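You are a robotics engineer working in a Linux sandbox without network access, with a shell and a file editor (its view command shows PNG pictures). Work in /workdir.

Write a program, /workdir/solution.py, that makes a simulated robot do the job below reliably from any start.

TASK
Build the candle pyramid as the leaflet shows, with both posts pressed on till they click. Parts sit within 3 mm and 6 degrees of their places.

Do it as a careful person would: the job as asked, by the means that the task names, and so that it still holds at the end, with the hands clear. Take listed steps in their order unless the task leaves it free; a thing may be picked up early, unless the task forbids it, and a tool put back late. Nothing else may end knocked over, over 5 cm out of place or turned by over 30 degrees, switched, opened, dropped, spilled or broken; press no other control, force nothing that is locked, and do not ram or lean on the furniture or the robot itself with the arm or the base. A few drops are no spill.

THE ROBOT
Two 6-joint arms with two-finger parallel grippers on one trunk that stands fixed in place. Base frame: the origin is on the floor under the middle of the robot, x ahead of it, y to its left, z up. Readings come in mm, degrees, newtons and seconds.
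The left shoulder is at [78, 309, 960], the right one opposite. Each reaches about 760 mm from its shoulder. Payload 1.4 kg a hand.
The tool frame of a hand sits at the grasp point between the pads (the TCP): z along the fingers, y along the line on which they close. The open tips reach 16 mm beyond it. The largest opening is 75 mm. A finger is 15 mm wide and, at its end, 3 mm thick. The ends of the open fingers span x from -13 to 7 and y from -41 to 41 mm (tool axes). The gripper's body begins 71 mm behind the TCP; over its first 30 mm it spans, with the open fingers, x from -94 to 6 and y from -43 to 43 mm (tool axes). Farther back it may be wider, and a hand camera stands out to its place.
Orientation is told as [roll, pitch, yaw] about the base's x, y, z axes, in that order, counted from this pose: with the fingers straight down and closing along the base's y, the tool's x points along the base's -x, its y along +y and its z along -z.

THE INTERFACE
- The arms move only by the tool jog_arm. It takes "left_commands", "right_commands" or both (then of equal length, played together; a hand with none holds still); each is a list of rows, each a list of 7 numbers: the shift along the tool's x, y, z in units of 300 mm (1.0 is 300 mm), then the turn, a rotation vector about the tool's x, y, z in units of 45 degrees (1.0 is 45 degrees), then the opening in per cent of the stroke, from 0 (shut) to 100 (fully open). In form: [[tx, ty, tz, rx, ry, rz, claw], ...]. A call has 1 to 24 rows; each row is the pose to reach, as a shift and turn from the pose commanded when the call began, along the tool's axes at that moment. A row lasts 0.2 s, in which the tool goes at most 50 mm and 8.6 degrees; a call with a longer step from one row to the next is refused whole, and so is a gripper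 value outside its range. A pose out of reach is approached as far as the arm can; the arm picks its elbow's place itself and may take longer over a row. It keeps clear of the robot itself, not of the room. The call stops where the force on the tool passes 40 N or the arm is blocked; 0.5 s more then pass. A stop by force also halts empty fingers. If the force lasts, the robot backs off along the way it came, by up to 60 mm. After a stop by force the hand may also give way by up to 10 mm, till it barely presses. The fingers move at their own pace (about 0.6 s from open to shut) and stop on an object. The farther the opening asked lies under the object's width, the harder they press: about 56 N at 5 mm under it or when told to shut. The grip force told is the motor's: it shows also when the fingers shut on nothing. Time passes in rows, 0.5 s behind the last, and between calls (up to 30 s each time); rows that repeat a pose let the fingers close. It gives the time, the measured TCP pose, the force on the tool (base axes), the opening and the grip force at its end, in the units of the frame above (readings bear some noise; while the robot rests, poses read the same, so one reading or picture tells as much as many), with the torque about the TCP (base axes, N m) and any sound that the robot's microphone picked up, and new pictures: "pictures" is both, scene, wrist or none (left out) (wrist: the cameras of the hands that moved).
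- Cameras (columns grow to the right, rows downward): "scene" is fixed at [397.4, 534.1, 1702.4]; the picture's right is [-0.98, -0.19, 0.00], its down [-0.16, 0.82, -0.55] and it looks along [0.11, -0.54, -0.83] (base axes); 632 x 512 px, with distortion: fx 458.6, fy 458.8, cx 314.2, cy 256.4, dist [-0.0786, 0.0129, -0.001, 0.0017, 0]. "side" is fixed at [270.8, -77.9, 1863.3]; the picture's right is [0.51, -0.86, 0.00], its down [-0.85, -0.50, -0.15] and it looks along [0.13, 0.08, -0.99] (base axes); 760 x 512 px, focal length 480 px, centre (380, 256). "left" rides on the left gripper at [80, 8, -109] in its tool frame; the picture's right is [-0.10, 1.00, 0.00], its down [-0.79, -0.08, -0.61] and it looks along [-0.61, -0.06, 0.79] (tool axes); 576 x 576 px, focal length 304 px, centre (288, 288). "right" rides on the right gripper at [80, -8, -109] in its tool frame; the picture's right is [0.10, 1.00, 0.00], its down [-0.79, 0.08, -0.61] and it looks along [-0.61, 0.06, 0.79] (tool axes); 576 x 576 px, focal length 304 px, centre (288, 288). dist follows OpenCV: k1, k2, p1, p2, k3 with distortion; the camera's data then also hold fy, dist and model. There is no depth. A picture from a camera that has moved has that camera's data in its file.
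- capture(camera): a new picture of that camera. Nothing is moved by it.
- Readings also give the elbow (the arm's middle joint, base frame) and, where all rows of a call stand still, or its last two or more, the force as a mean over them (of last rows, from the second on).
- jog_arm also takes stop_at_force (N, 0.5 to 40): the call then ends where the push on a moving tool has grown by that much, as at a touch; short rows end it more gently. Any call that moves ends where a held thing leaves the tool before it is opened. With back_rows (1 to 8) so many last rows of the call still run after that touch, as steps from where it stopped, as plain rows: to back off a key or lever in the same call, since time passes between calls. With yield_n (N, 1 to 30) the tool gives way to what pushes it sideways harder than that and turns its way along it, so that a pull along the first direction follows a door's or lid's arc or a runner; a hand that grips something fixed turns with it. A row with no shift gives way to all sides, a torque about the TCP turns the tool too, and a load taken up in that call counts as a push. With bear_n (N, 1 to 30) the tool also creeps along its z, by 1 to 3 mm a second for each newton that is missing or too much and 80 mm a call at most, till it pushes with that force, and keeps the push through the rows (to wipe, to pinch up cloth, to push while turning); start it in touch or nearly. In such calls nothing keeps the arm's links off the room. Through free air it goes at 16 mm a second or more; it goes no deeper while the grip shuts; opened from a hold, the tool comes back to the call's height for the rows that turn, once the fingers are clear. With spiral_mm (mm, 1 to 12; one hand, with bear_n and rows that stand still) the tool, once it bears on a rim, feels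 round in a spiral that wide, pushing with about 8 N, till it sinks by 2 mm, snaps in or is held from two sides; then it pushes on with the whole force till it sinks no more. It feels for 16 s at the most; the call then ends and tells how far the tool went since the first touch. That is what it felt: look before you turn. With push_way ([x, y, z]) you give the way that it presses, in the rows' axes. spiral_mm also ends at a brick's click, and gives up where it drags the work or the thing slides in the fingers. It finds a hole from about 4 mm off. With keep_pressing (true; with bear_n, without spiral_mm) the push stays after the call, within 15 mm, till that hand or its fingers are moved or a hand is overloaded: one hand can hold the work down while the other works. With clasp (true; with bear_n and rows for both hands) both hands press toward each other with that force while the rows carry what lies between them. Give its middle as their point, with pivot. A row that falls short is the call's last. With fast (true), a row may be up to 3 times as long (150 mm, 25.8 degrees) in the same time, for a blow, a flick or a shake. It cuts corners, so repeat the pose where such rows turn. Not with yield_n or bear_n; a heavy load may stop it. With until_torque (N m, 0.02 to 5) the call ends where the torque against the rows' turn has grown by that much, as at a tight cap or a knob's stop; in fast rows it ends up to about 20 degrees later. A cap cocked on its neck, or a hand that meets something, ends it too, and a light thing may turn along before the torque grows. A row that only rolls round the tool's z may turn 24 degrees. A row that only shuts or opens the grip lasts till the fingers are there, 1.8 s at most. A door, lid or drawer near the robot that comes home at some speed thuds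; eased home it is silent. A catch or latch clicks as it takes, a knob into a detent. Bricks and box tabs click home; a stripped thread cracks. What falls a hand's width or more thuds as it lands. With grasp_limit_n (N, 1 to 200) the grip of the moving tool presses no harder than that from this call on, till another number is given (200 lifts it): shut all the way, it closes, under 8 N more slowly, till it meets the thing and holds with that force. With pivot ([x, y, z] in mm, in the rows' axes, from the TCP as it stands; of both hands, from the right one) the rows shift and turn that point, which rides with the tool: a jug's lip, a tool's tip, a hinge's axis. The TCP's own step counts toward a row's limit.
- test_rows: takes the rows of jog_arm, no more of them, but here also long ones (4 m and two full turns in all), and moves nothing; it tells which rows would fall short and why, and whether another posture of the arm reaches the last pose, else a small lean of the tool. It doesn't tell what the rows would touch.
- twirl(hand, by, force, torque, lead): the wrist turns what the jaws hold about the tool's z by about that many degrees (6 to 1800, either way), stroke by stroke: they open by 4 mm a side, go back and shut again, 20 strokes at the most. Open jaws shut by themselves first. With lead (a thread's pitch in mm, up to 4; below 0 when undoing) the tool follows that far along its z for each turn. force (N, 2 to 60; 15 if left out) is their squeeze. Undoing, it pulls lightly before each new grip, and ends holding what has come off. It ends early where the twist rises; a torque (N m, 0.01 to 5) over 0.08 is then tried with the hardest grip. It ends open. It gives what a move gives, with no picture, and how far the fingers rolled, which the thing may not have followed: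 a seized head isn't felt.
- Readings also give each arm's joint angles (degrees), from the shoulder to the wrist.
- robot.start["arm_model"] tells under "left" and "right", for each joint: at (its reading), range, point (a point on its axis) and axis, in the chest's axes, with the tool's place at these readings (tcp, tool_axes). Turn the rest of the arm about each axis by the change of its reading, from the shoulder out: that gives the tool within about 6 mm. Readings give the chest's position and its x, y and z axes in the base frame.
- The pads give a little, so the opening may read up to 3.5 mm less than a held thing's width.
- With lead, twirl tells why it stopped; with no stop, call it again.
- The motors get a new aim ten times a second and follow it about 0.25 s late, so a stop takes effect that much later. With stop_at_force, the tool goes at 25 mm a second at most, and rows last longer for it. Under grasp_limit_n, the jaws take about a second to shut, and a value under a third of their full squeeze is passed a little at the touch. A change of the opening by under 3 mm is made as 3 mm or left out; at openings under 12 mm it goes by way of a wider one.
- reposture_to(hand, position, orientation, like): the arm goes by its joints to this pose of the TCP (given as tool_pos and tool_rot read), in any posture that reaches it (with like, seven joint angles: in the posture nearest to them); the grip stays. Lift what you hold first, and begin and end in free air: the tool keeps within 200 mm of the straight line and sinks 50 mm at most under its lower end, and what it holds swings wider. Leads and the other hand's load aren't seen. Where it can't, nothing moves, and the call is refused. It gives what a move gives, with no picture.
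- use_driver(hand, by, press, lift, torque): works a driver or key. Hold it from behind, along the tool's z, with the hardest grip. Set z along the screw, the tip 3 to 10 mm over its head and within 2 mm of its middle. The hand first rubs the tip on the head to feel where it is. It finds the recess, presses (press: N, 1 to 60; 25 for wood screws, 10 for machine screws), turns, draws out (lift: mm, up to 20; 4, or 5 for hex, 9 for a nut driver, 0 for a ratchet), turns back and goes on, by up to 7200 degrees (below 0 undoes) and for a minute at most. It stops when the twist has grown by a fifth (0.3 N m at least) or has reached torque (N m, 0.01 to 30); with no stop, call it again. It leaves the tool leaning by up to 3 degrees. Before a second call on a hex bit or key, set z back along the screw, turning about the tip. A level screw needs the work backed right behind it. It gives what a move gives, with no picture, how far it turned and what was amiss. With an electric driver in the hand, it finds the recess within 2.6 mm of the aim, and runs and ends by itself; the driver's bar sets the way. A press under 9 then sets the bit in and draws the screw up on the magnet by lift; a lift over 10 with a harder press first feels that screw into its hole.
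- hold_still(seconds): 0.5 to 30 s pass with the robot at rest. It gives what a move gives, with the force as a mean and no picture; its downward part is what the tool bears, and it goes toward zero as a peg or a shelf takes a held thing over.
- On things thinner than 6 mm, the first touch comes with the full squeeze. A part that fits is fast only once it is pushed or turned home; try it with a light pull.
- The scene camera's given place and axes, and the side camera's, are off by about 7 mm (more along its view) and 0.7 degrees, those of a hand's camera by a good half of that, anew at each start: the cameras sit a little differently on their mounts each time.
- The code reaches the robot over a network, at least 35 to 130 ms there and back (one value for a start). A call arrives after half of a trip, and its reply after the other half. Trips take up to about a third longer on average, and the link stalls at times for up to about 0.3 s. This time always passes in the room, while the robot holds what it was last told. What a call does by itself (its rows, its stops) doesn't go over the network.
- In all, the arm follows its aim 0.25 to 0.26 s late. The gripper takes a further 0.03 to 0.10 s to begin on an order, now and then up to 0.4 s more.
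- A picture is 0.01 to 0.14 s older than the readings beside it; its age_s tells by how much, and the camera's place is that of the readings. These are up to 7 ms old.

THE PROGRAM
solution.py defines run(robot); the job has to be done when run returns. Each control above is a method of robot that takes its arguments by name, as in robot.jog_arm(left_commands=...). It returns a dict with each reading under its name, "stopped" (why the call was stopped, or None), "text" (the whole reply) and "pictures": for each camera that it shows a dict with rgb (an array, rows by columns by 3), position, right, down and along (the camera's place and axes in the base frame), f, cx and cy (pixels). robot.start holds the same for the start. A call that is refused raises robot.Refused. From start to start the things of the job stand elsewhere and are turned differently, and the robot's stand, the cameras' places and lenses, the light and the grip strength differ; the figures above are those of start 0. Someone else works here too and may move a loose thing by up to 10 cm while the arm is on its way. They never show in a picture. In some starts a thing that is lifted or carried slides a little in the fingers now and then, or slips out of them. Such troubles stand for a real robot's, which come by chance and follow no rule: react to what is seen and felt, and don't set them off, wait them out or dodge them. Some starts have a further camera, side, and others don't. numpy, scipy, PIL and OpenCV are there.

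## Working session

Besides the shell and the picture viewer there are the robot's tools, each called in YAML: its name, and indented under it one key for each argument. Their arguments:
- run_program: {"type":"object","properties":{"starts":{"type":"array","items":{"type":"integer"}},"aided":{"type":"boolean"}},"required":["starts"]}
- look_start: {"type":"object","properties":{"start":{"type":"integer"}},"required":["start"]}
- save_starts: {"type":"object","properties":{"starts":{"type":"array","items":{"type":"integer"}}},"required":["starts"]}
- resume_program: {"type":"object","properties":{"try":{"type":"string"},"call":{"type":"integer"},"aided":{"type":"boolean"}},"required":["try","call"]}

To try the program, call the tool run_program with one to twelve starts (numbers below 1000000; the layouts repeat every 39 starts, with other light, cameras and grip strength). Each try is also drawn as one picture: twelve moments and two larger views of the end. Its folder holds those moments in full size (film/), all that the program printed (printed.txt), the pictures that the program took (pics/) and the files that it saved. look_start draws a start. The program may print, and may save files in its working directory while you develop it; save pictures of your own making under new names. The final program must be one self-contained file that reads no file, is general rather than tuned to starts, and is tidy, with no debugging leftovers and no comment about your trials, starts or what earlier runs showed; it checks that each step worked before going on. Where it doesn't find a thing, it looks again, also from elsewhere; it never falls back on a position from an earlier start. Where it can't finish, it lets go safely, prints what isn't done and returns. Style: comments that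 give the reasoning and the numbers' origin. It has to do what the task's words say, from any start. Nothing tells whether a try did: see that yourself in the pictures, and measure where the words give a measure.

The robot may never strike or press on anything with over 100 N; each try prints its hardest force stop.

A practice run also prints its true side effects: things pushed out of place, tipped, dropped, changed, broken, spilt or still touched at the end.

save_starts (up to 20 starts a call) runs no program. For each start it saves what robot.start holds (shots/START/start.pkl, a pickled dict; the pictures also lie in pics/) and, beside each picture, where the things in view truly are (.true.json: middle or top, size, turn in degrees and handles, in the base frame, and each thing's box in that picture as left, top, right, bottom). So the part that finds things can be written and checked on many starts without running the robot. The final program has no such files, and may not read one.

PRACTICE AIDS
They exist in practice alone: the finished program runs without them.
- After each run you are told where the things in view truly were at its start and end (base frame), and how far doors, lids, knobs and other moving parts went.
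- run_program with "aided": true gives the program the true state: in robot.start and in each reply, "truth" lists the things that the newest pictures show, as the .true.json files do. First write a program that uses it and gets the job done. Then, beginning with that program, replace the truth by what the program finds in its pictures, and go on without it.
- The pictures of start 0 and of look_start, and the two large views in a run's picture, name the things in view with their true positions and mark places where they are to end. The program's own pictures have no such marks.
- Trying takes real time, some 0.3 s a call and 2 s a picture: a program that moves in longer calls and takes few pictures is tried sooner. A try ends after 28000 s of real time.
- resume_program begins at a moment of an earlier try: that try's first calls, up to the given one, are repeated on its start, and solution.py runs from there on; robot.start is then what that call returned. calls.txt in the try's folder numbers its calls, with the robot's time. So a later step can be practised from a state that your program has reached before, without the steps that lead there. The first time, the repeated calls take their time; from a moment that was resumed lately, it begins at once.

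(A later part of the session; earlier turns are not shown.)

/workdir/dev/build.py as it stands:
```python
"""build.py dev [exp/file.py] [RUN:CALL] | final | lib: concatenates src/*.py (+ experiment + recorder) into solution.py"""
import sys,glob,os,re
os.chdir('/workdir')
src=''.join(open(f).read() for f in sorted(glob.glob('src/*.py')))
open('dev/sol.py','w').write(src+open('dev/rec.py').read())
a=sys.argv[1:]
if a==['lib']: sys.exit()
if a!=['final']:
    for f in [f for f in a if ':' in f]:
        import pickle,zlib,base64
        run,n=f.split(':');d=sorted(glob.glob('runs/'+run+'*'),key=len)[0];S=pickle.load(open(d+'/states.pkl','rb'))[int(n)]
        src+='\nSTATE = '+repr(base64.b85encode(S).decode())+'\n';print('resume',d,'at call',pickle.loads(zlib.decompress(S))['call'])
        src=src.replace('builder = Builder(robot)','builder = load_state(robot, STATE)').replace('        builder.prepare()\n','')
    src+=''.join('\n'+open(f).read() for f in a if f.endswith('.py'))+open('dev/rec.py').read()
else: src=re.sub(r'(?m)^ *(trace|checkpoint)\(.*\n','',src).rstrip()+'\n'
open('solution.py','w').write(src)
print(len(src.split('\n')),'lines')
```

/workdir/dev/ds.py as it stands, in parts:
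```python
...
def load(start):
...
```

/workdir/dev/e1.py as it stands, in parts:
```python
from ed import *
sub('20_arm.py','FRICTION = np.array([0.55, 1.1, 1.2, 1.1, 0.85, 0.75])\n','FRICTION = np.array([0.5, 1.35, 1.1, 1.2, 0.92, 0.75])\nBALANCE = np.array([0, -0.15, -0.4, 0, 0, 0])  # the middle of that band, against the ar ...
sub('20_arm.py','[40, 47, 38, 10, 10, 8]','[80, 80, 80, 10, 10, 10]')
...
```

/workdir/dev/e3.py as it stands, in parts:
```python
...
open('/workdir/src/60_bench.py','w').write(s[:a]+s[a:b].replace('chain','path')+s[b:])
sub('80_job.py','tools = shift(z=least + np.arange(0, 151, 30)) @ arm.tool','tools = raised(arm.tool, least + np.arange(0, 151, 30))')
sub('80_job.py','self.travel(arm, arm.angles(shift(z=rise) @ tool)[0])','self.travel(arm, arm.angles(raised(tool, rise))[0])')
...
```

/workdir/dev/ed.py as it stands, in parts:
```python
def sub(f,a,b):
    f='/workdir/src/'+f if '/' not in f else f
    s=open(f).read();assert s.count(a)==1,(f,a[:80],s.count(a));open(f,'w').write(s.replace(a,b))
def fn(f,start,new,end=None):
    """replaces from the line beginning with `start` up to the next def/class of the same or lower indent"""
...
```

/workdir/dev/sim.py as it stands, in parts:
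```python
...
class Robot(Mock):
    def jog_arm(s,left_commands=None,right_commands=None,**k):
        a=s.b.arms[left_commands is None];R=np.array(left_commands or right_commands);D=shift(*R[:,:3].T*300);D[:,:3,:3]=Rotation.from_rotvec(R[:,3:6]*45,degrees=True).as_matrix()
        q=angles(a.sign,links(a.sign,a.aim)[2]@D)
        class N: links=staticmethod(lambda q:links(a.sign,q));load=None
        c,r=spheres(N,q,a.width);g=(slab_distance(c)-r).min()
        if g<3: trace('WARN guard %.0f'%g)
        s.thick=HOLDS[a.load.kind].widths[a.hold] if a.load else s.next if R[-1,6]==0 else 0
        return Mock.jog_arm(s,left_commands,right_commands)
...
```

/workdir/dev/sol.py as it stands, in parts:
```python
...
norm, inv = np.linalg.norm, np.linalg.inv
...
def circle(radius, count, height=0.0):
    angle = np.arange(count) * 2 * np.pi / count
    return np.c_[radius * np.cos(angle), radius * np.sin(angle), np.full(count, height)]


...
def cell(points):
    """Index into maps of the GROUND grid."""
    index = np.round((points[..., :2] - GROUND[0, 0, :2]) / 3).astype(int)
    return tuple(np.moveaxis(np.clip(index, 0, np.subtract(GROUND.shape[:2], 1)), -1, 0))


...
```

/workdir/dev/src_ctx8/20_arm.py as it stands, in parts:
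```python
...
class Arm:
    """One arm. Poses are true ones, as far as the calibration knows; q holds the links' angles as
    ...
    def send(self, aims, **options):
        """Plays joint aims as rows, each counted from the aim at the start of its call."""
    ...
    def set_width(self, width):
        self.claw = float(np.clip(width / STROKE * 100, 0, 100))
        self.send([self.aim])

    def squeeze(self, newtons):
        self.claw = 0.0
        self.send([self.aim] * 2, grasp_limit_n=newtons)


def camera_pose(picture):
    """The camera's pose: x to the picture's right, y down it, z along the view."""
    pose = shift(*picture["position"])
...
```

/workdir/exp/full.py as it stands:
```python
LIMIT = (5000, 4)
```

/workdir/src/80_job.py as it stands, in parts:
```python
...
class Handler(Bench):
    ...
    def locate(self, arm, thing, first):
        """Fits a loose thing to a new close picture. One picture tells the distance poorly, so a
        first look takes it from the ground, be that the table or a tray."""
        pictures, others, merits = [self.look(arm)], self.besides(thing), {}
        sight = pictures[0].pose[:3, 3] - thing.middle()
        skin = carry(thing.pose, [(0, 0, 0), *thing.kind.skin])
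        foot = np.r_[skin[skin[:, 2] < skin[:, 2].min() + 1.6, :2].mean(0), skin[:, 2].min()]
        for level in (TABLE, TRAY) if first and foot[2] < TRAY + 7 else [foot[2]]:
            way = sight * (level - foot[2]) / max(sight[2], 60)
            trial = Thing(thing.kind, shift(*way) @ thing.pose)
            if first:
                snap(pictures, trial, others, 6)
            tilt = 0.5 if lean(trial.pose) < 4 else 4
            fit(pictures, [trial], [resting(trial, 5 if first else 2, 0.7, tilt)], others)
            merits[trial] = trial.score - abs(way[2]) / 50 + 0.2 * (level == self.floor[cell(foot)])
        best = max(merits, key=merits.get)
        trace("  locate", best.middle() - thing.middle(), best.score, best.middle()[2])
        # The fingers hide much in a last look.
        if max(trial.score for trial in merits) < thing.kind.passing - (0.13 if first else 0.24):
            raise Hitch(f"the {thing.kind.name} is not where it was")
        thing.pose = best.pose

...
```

```bash
cd /workdir/dev; for r in 278 280 281 285 287 237; do echo == $r; grep -B4 HITCH ../runs/037_start$r/trace.txt | cut -c1-110; python mv.py 037_start$r; done; ls /tmp/q5_* | wc -l
```

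```text
== 278
184 == cup call 184
184 plan cup [373.1 293.2 760.5] 1.14 0.50
184   left tilt 4.00 
191   locate [4.3 1.7 2.4] 0.08 762.86
191 HITCH the cup is not where it was
--
660   locate [1.5 -0.1 -0.1] 0.57 758.72
663   locate [-0.0 1.1 -0.0] 0.55 758.70
664   at [-1.3 -0.5 -1.7 -0.9 0.2 -0.0]
665   width 0.00 14.60
666 HITCH the fingers missed the bar
037_start278 andle cup 184 191 [375. 295. 762.] [ 2. 67.  0.] yaw -90.0 -90.0 tilt 0 0 L [423. 111. 834.] [377. 294. 820.] R [321.  76. 852.] [ 282. -383. 1037.]
037_start278 andle cup 277 279 [422.   5. 784.] [-1.  1. 11.] yaw -135.0 -135.0 tilt 1 1 L [420.  -4. 807.] [420.  -4. 818.] R [322. -80. 833.] [322. -80. 832.]
== 280
83   locate [0.3 -1.4 -0.4] 0.28 756.19
84   at [1.5 -6.1 -10.8 0.2 -4.6 4.8]
85   at [1.9 -1.4 -1.9 1.5 -4.5 5.1]
86   width 26.60 19.20
87 HITCH the fingers missed the cup
--
151   at [0.5 0.5 0.9 0.4 0.4 -0.1]
152   width 32.70 34.00
156   load 0.43 [-0.0 0.1 0.3 0.0 0.7 0.4] 4
163   locate [-5.5 -4.9 -1.7] 0.09 756.21
163 HITCH the cup is not where it was
--
256 == cup call 256
256 plan cup [330.6 457.5 751.4] 1.75 0.95
256   left tilt 24.00 
262   locate [-4.9 4.4 2.5] 0.06 753.91
262 HITCH the cup is not where it was
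037_start280 andle cup 256 262 [330. 455. 753.] [31. 86.  0.] yaw 116.0 110.0 tilt 0 0 L [554. 125. 879.] [323. 452. 804.] R [581.  22. 832.] [ 282. -381. 1033.]
== 281
597   locate [-1.6 2.4 1.6] 0.45 758.70
600   locate [0.2 0.1 -1.0] 0.51 757.73
601   at [-0.6 0.7 -1.9 -0.5 0.5 0.1]
602   width 14.80 14.60
606 HITCH the right arm stopped: the bar has slipped out
== 285
246 == turntable call 246
246 plan turntable [350.0 -145.4 769.8] 0.14 0.13
246   left tilt 20.00 
252   locate [-5.9 0.5 -1.1] 0.10 768.77
252 HITCH the turntable is not where it was
--
679   locate [-0.0 0.5 -0.5] 0.54 757.87
680   at [-2.8 -0.3 -2.3 -0.6 0.7 -0.1]
681   at [-2.5 -0.7 -0.7 -0.7 0.7 -0.2]
682   width 0.00 14.60
683 HITCH the fingers missed the bar
--
778   locate [-2.2 -1.5 0.5] 0.66 838.87
781   locate [-0.1 1.6 -0.9] 0.67 837.93
782   at [-1.0 1.0 -0.6 -0.2 0.3 -0.2]
783   width 12.90 13.60
786 HITCH the right arm stopped: the spindle has slipped out
037_start285 andle cup 224 226 [385.  -4. 783.] [ 0.  1. 11.] yaw 126.0 126.0 tilt 2 1 L [380.  -2. 806.] [380.  -2. 818.] R [288. -94. 835.] [288. -94. 835.]
037_start285 turntable 246 252 [ 352. -147.  769.] [ 29. -27.   0.] yaw -90.0 -88.0 tilt 0 0 L [382.  -0. 835.] [ 348. -149.  829.] R [287. -94. 834.] [ 284. -383. 1034.]
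== 287
186 == cup call 186
186 plan cup [361.4 99.3 754.4] 1.83 0.55
186   right tilt 12.00 
192   locate [-4.2 -5.6 -0.5] 0.03 753.99
192 HITCH the cup is not where it was
037_start287 andle cup 186 192 [361.  99. 753.] [-23. -74.   0.] yaw 125.0 119.0 tilt 0 0 L [467.  94. 832.] [ 281.  383. 1037.] R [362.  67. 838.] [359. 108. 818.]
== 237
91   at [-0.4 0.2 0.4 0.0 1.8 1.2]
92   width 33.30 34.00
97   load 0.41 [0.2 0.0 -1.3 0.1 -0.5 0.2] 4
104   locate [5.0 -2.1 -0.5] 0.06 756.30
104 HITCH the cup is not where it was
037_start237 andle cup 284 292 [360. -35. 791.] [ 4. -1. -8.] yaw -138.0 -138.0 tilt 1 1 L [356. -40. 815.] [359. -41. 807.] R [ 265. -122.  838.] [ 264. -122.  838.]
4
```

```bash
cd /workdir; for d in runs/03[4567]_*; do [ -f $d/trace.txt ] && awk -v d=${d:5:3}_${d:14} '/ plan bar/{p=$0} / tilt /{t=$0} / locate /{l=$0} /  at \[/{a=$0} /width .* 14.60/{print d, t, "|", a, "|", $0; w=1; next} w&&/HITCH/{print "     ->", $0; w=0} / == /{w=0}' $d/trace.txt; done | cut -c1-170; echo; grep -l "width .* 24.00" runs/03[4567]_*/trace.txt | wc -l; grep -h "slipped out\|left the tool" runs/03[4567]_*/trace.txt | cut -d' ' -f2- | sort | uniq -c
```

```text
034_174 607   right tilt 52.00  | 617   at [-1.2 -0.6 -0.7 -0.5 -0.1 0.1] | 618   width 14.60 14.60
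034_193 659   right tilt 52.00  | 670   at [-1.3 -1.4 -2.0 -0.4 0.3 -1.0] | 671   width 14.70 14.60
035_213 617   right tilt 52.00  | 626   at [-0.9 -1.3 -1.9 -0.3 0.7 -0.2] | 627   width 14.80 14.60
035_223 642   right tilt 44.00  | 653   at [-1.3 -1.3 -0.1 -0.1 -0.2 -0.1] | 654   width 0.00 14.60
     -> 655 HITCH the fingers missed the bar
035_223 710   left tilt 52.00  | 719   at [1.2 -0.3 -1.4 -0.3 -0.6 0.7] | 720   width 14.70 14.60
035_232 592   right tilt 52.00  | 603   at [-0.5 -0.4 -1.7 -0.6 0.5 -1.1] | 604   width 14.60 14.60
036_253 667   right tilt 36.00  | 677   at [-2.0 -0.2 -1.8 -1.0 1.1 -0.8] | 678   width 14.60 14.60
037_278 654   right tilt 36.00  | 664   at [-1.3 -0.5 -1.7 -0.9 0.2 -0.0] | 665   width 0.00 14.60
     -> 666 HITCH the fingers missed the bar
037_280 778   right tilt 40.00  | 787   at [-0.6 -0.5 -2.1 -0.4 0.5 -0.1] | 788   width 14.80 14.60
037_281 590   right tilt 36.00  | 601   at [-0.6 0.7 -1.9 -0.5 0.5 0.1] | 602   width 14.80 14.60
     -> 606 HITCH the right arm stopped: the bar has slipped out
037_285 670   right tilt 32.00  | 681   at [-2.5 -0.7 -0.7 -0.7 0.7 -0.2] | 682   width 0.00 14.60
     -> 683 HITCH the fingers missed the bar

23
      1 HITCH the left arm stopped: the cup has slipped out
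      1 HITCH the left arm stopped: the turntable has slipped out
      1 HITCH the right arm stopped: stopped in row 1 (right hand): the held thing left the tool; the commanded pose is now the measured one
      1 HITCH the right arm stopped: the bar has slipped out
      1 HITCH the right arm stopped: the spindle has slipped out
      2 HITCH the right arm stopped: the turntable has slipped out
```

```bash
cd /workdir/dev; pkill xargs; sleep 1; pkill -f q5.py; R=$(cd ../runs; for d in 037_* 036_* 035_*; do [ -f $d/trace.txt ] && [ ! -f /tmp/q5_$d.pkl ] && echo $d; done); echo $R | timeout 570 xargs -n 1 -P 2 python q5.py; ls /tmp/q5_* | wc -l
```

```text
27
```

```bash
cd /workdir/dev; cat > q6.py <<'E'
import pickle,glob,numpy as np
np.set_printoptions(precision=1,suppress=True,linewidth=200)
R=[r for f in sorted(glob.glob('/tmp/q5_*.pkl')) for r in pickle.load(open(f,'rb')) if r['first'] and len(r['trials'])==2 and r['kind']!='post' and np.linalg.norm(r['truth'][0]-r['m0'])<20]
for r in R:
    r['right']=int(np.argmin([np.linalg.norm(t[0]-r['truth'][0]) for t in r['trials']]));r['err']=[np.linalg.norm(t[0]-r['truth'][0]) for t in r['trials']]
def rule(wz,wf,edge):
    bad=[]
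    for r in R:
        f=(r['near']-740)/9 if edge else (r['floor']-740)/9
        m=[t[1]-abs(l-r['foot'][2])*wz+wf*(f if l==749 else 1-f) for t,l in zip(r['trials'],(740,749))]
        k=int(np.argmax(m))
        if r['err'][k]>min(r['err'])+2: bad.append(r)
    return bad
print(len(R))
for wz in (0,.02,.04,.08,1):
    print(wz,[(wf,e,len(rule(wz,wf,e))) for wf in (0,.1,.2) for e in (0,1)])
S={id(r):r for a in [(.02,.2,0),(.02,0,0),(1,0,0),(.04,.1,1)] for r in rule(*a)}
for r in S.values(): print(r['run'][-3:],r['call'],r['kind'],'lean %.0f'%r['lean'],'foot %.1f'%r['foot'][2],'floor %d %.0f'%(r['floor'],r['near']),'scores',np.array([t[1]*100 for t in r['trials']]),'err',np.array(r['err']),'prior err',r['m0']-r['truth'][0],'tilt',r['truth'][1])
E2=[r['m0'][2]-r['truth'][0][2] for r in R];print('prior z err',np.percentile(E2,[0,1,10,50,90,99,100]))
print('chosen err',np.percentile([np.linalg.norm(r['chosen']-r['truth'][0]) for r in R],[50,90,99,100]))
for r in sorted(R,key=lambda r:-np.linalg.norm(r['chosen']-r['truth'][0]))[:10]: print(r['run'][-3:],r['call'],r['kind'],'lean %.0f'%r['lean'],np.array([t[1]*100 for t in r['trials']]),r['chosen']-r['truth'][0],'prior',r['m0']-r['truth'][0],r['truth'][1])
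E
python q6.py
```

```text
408
0 [(0, 0, 20), (0, 1, 20), (0.1, 0, 10), (0.1, 1, 6), (0.2, 0, 14), (0.2, 1, 6)]
0.02 [(0, 0, 4), (0, 1, 4), (0.1, 0, 3), (0.1, 1, 3), (0.2, 0, 3), (0.2, 1, 2)]
0.04 [(0, 0, 6), (0, 1, 6), (0.1, 0, 2), (0.1, 1, 2), (0.2, 0, 2), (0.2, 1, 2)]
0.08 [(0, 0, 5), (0, 1, 5), (0.1, 0, 5), (0.1, 1, 5), (0.2, 0, 4), (0.2, 1, 4)]
1 [(0, 0, 5), (0, 1, 5), (0.1, 0, 5), (0.1, 1, 5), (0.2, 0, 5), (0.2, 1, 5)]
232 150 cup lean 1 foot 746.7 floor 749 749 scores [42.9 52.8] err [ 9.8 12.8] prior err [-7.1 -0.2 -0.1] tilt 0
281 746 fan lean 0 foot 747.2 floor 740 744 scores [27.6 64.8] err [5.5 8.5] prior err [-1.   1.3  5.8] tilt 0
293 87 cup lean 3 foot 746.0 floor 740 745 scores [34.4 46.8] err [12.   2.2] prior err [-2.3 -3.3 -1.9] tilt 0
172 76 cup lean 1 foot 740.3 floor 740 740 scores [48.3 65.7] err [1.8 9.6] prior err [-0.8  1.   1.2] tilt 0
197 92 cup lean 23 foot 743.0 floor 740 740 scores [42.4 61.7] err [ 5.2 11.9] prior err [-4.1 -0.3  3.5] tilt 23
169 477 singer lean 0 foot 742.8 floor 749 749 scores [43.5 56.8] err [13.   3.7] prior err [ 5.3  0.  -7.3] tilt 0
238 316 singer lean 1 foot 741.6 floor 749 749 scores [44.3 65.3] err [8.3 5.1] prior err [-1.9 -2.6 -6.3] tilt 0
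238 320 singer lean 1 foot 741.4 floor 749 749 scores [43.5 64.7] err [9. 5.] prior err [-1.6 -2.3 -7.2] tilt 0
prior z err [-7.3 -6.5 -1.5  0.9  4.1  5.5  6.7]
chosen err [ 3.4  6.2 11.3 18.1]
244 151 cup lean 54 [12.3 12.1] [ 3.3 17.5  3.4] prior [ 3.3 17.5  3.4] 0
259 130 cup lean 43 [74.9 53.6] [-5.6  9.7  6.4] prior [-7.4  2.8  5.1] 46
232 150 cup lean 1 [42.9 52.8] [-12.8   0.5   1.2] prior [-7.1 -0.2 -0.1] 0
293 87 cup lean 3 [34.4 46.8] [ 2.8  8.9 -7.6] prior [-2.3 -3.3 -1.9] 0
259 167 cup lean 2 [62.3 34.4] [-0.4  9.9  5.5] prior [-4.3  6.8  3.5] 0
259 676 fan lean 0 [30.8 66.6] [10.4  2.2  2.6] prior [4.7 1.7 3.6] 0
293 311 cup lean 1 [75.9 38.3] [-8.8 -0.2  3.7] prior [-7.7 -0.7  1.8] 0
281 597 bar lean 3 [29.2 45. ] [-8. -1.  4.] prior [-6.4 -3.4  2.3] 0
281 702 spindle lean 1 [35.9 62.8] [-8.2 -3.4 -1. ] prior [-3.8 -2.3 -1.2] 1
237 540 candle lean 1 [49.1 53. ] [7.5 4.5 1.2] prior [7.5 3.6 1.8] 0
```

```bash
cd /workdir/dev; python - <<'E'
from ed import *
sub('80_job.py','''            merits[trial] = trial.score - abs(way[2]) / 50 + 0.2 * (level == self.floor[cell(foot)])
''','''            mapped = np.mean(self.floor[cell(foot + circle(11, 12))] == level)  # 0.5 at a tray's edge
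            merits[trial] = trial.score - abs(way[2]) / 35 + 0.2 * mapped
''')
fn('20_arm.py','    def squeeze(','''    def squeeze(self, newtons):
        """Under 8 N the fingers shut slowly, so a round thing that they meet off its middle is
        only pushed aside, not shot away. The full force comes after that."""
        self.claw = 0.0
        for limit in (7, newtons):
            self.send([self.aim] * 2, grasp_limit_n=limit)
''')
E
cd ..; sed -n '/def squeeze/,/^def camera_pose/p' src/20_arm.py; cat > exp/squeeze.py <<'E'
def run(robot):
    a = Arm(robot, 'left')
    for limit, n in ((7, 1), (7, 2), (7, 6), (7.9, 2), (35, 2)):
        a.set_width(45); out = []
        for _ in range(3):
            r = robot.jog_arm(left_commands=[[0] * 7] * n, grasp_limit_n=limit); out.append((r['clock'], r['left_width'], r['left_grasp_force']))
        t = r['clock']; r = robot.jog_arm(left_commands=[[0] * 6 + [60]])
        print(limit, n, out, 'open', r['clock'] - t, r['left_width'])
E
python dev/build.py dev exp/squeeze.py
```

```text
    def squeeze(self, newtons):
        """Under 8 N the fingers shut slowly, so a round thing that they meet off its middle is
        only pushed aside, not shot away. The full force comes after that."""
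        self.claw = 0.0
        for limit in (7, newtons):
            self.send([self.aim] * 2, grasp_limit_n=limit)


def camera_pose(picture):
2014 lines
```

run_program:
  starts: [0]
  aided: true

```text
start 0: the program ran to its end; ended at 2 s after 3 calls; force stops 0; side effects: none; picture: runs/038_start0/film.png
truly, at the start (base frame, mm): pyramid base middle [576.0, -29.0, 761.0], turned -90.0 degrees; brass candle cup middle [415.0, 330.0, 762.0], turned 87.0 degrees; pyramid candle middle [495.0, 315.0, 786.0], turned -90.0 degrees; brass candle cup middle [425.0, 255.0, 762.0], turned -90.0 degrees; pyramid candle middle [495.0, 255.0, 786.0], turned -90.0 degrees; brass candle cup middle [411.0, 6.0, 753.0], turned 128.0 degrees; pyramid candle middle [495.0, 195.0, 786.0], turned -90.0 degrees; brass candle cup middle [433.0, 91.0, 756.0], turned 3.0 degrees; pyramid candle middle [495.0, 135.0, 786.0], turned -90.0 degrees; turntable middle [452.0, -247.0, 769.0], turned -90.0 degrees; carol singer middle [558.0, -393.0, 775.0], turned 170.0 degrees; carol singer middle [392.0, -391.0, 775.0], turned -7.0 degrees; carol singer middle [448.0, -474.0, 749.0], turned 0.0 degrees; cross bar middle [565.0, -249.0, 758.0], turned -98.0 degrees; spindle middle [650.0, -386.0, 839.0], turned -90.0 degrees; fan wheel middle [620.0, 225.0, 768.0], turned -90.0 degrees
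truly, at the end (base frame, mm): pyramid base middle [576.0, -29.0, 761.0], turned -90.0 degrees; brass candle cup middle [415.0, 330.0, 762.0], turned 87.0 degrees; pyramid candle middle [495.0, 315.0, 786.0], turned -90.0 degrees; brass candle cup middle [425.0, 255.0, 762.0], turned -90.0 degrees; pyramid candle middle [495.0, 255.0, 786.0], turned -90.0 degrees; brass candle cup middle [411.0, 6.0, 753.0], turned 128.0 degrees; pyramid candle middle [495.0, 195.0, 786.0], turned -90.0 degrees; brass candle cup middle [433.0, 91.0, 756.0], turned 3.0 degrees; pyramid candle middle [495.0, 135.0, 786.0], turned -90.0 degrees; turntable middle [452.0, -247.0, 769.0], turned -90.0 degrees; carol singer middle [558.0, -393.0, 775.0], turned 170.0 degrees; carol singer middle [392.0, -391.0, 775.0], turned -7.0 degrees; carol singer middle [448.0, -474.0, 749.0], turned 0.0 degrees; cross bar middle [565.0, -249.0, 758.0], turned -98.0 degrees; spindle middle [650.0, -386.0, 839.0], turned -90.0 degrees; fan wheel middle [620.0, 225.0, 768.0], turned -90.0 degrees
"solution.py", line 1974, in run
    try: _run(r)
         ~~~~^^^
  File "solution.py", line 1923, in run
    a.set_width(45); out = []
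    ~~~~~~~~~~~^^^^
  File "solution.py", line 323, in set_width
    self.send([self.aim])
    ~~~~~~~~~^^^^^^^^^^^^
  File "solution.py", line 207, in send
    arm.note(reply, bool(trouble))
    ^^^^^^^^
AttributeError: 'NoneType' object has no attribute 'note'

3 JUDGE worst 0.0 BAD brass candle cup off 318 tilt 0; BAD brass candle cup off 243 tilt 0; BAD brass candle cup off 100 tilt 0; BAD brass candle cup 
calls 4 pics 1 real 2 cpu 0
```

```bash
cd /workdir; sed -i "s/    a = Arm(robot, 'left')/    a = Bench(robot).arms[0]/" exp/squeeze.py; python dev/build.py dev exp/squeeze.py
```

```text
2014 lines
```

run_program:
  starts: [0]
  aided: true

```text
start 0: the program ran to its end; ended at 38 s after 28 calls; force stops 0; side effects: none; picture: runs/039_start0/film.png
truly, at the start (base frame, mm): pyramid base middle [576.0, -29.0, 761.0], turned -90.0 degrees; brass candle cup middle [415.0, 330.0, 762.0], turned 87.0 degrees; pyramid candle middle [495.0, 315.0, 786.0], turned -90.0 degrees; brass candle cup middle [425.0, 255.0, 762.0], turned -90.0 degrees; pyramid candle middle [495.0, 255.0, 786.0], turned -90.0 degrees; brass candle cup middle [411.0, 6.0, 753.0], turned 128.0 degrees; pyramid candle middle [495.0, 195.0, 786.0], turned -90.0 degrees; brass candle cup middle [433.0, 91.0, 756.0], turned 3.0 degrees; pyramid candle middle [495.0, 135.0, 786.0], turned -90.0 degrees; turntable middle [452.0, -247.0, 769.0], turned -90.0 degrees; carol singer middle [558.0, -393.0, 775.0], turned 170.0 degrees; carol singer middle [392.0, -391.0, 775.0], turned -7.0 degrees; carol singer middle [448.0, -474.0, 749.0], turned 0.0 degrees; cross bar middle [565.0, -249.0, 758.0], turned -98.0 degrees; spindle middle [650.0, -386.0, 839.0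], turned -90.0 degrees; fan wheel middle [620.0, 225.0, 768.0], turned -90.0 degrees
truly, at the end (base frame, mm): pyramid base middle [576.0, -29.0, 761.0], turned -90.0 degrees; brass candle cup middle [415.0, 330.0, 762.0], turned 87.0 degrees; pyramid candle middle [495.0, 315.0, 786.0], turned -90.0 degrees; brass candle cup middle [425.0, 255.0, 762.0], turned -90.0 degrees; pyramid candle middle [495.0, 255.0, 786.0], turned -90.0 degrees; brass candle cup middle [411.0, 6.0, 753.0], turned 128.0 degrees; pyramid candle middle [495.0, 195.0, 786.0], turned -90.0 degrees; brass candle cup middle [433.0, 91.0, 756.0], turned 3.0 degrees; pyramid candle middle [495.0, 135.0, 786.0], turned -90.0 degrees; turntable middle [452.0, -247.0, 769.0], turned -90.0 degrees; carol singer middle [558.0, -393.0, 775.0], turned 170.0 degrees; carol singer middle [392.0, -391.0, 775.0], turned -7.0 degrees; carol singer middle [448.0, -474.0, 749.0], turned 0.0 degrees; cross bar middle [565.0, -249.0, 758.0], turned -98.0 degrees; spindle middle [650.0, -386.0, 839.0], turned -90.0 degrees; fan wheel middle [620.0, 225.0, 768.0], turned -90.0 degrees
7 1 [(5.9, 0.0, 10.3), (6.7, 0.0, 10.1), (7.4, 0.0, 10.5)] open 1.0 45.1
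7 2 [(12.5, 0.0, 43.1), (13.4, 0.0, 43.3), (14.4, 0.0, 43.8)] open 1.0 45.4
7 6 [(20.5, 0.0, 27.9), (22.2, 0.0, 28.4), (24.0, 0.0, 27.9)] open 1.0 45.1
7.9 2 [(29.1, 0.0, 43.8), (30.1, 0.0, 42.9), (31.0, 0.0, 42.9)] open 1.2000000000000028 44.8
35 2 [(35.3, 0.0, 26.5), (36.2, 0.0, 27.8), (37.2, 0.0, 26.9)] open 1.1999999999999957 45.1
28 JUDGE worst 0.0 BAD brass candle cup off 318 tilt 0; BAD brass candle cup off 243 tilt 0; BAD brass candle cup off 100 tilt 0; BAD brass candle cup
calls 29 pics 1 real 25 cpu 0
```

```bash
cd /workdir; python dev/build.py dev exp/full.py; (nohup sh -c 'for i in $(seq 1 700); do echo $(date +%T) $(free -m | awk "/Mem/{print \$3}") $(ps -eo rss --sort=-rss | sed -n 2p); sleep 10; done' > /tmp/mem.txt 2>&1 &)
```

```text
2007 lines
```

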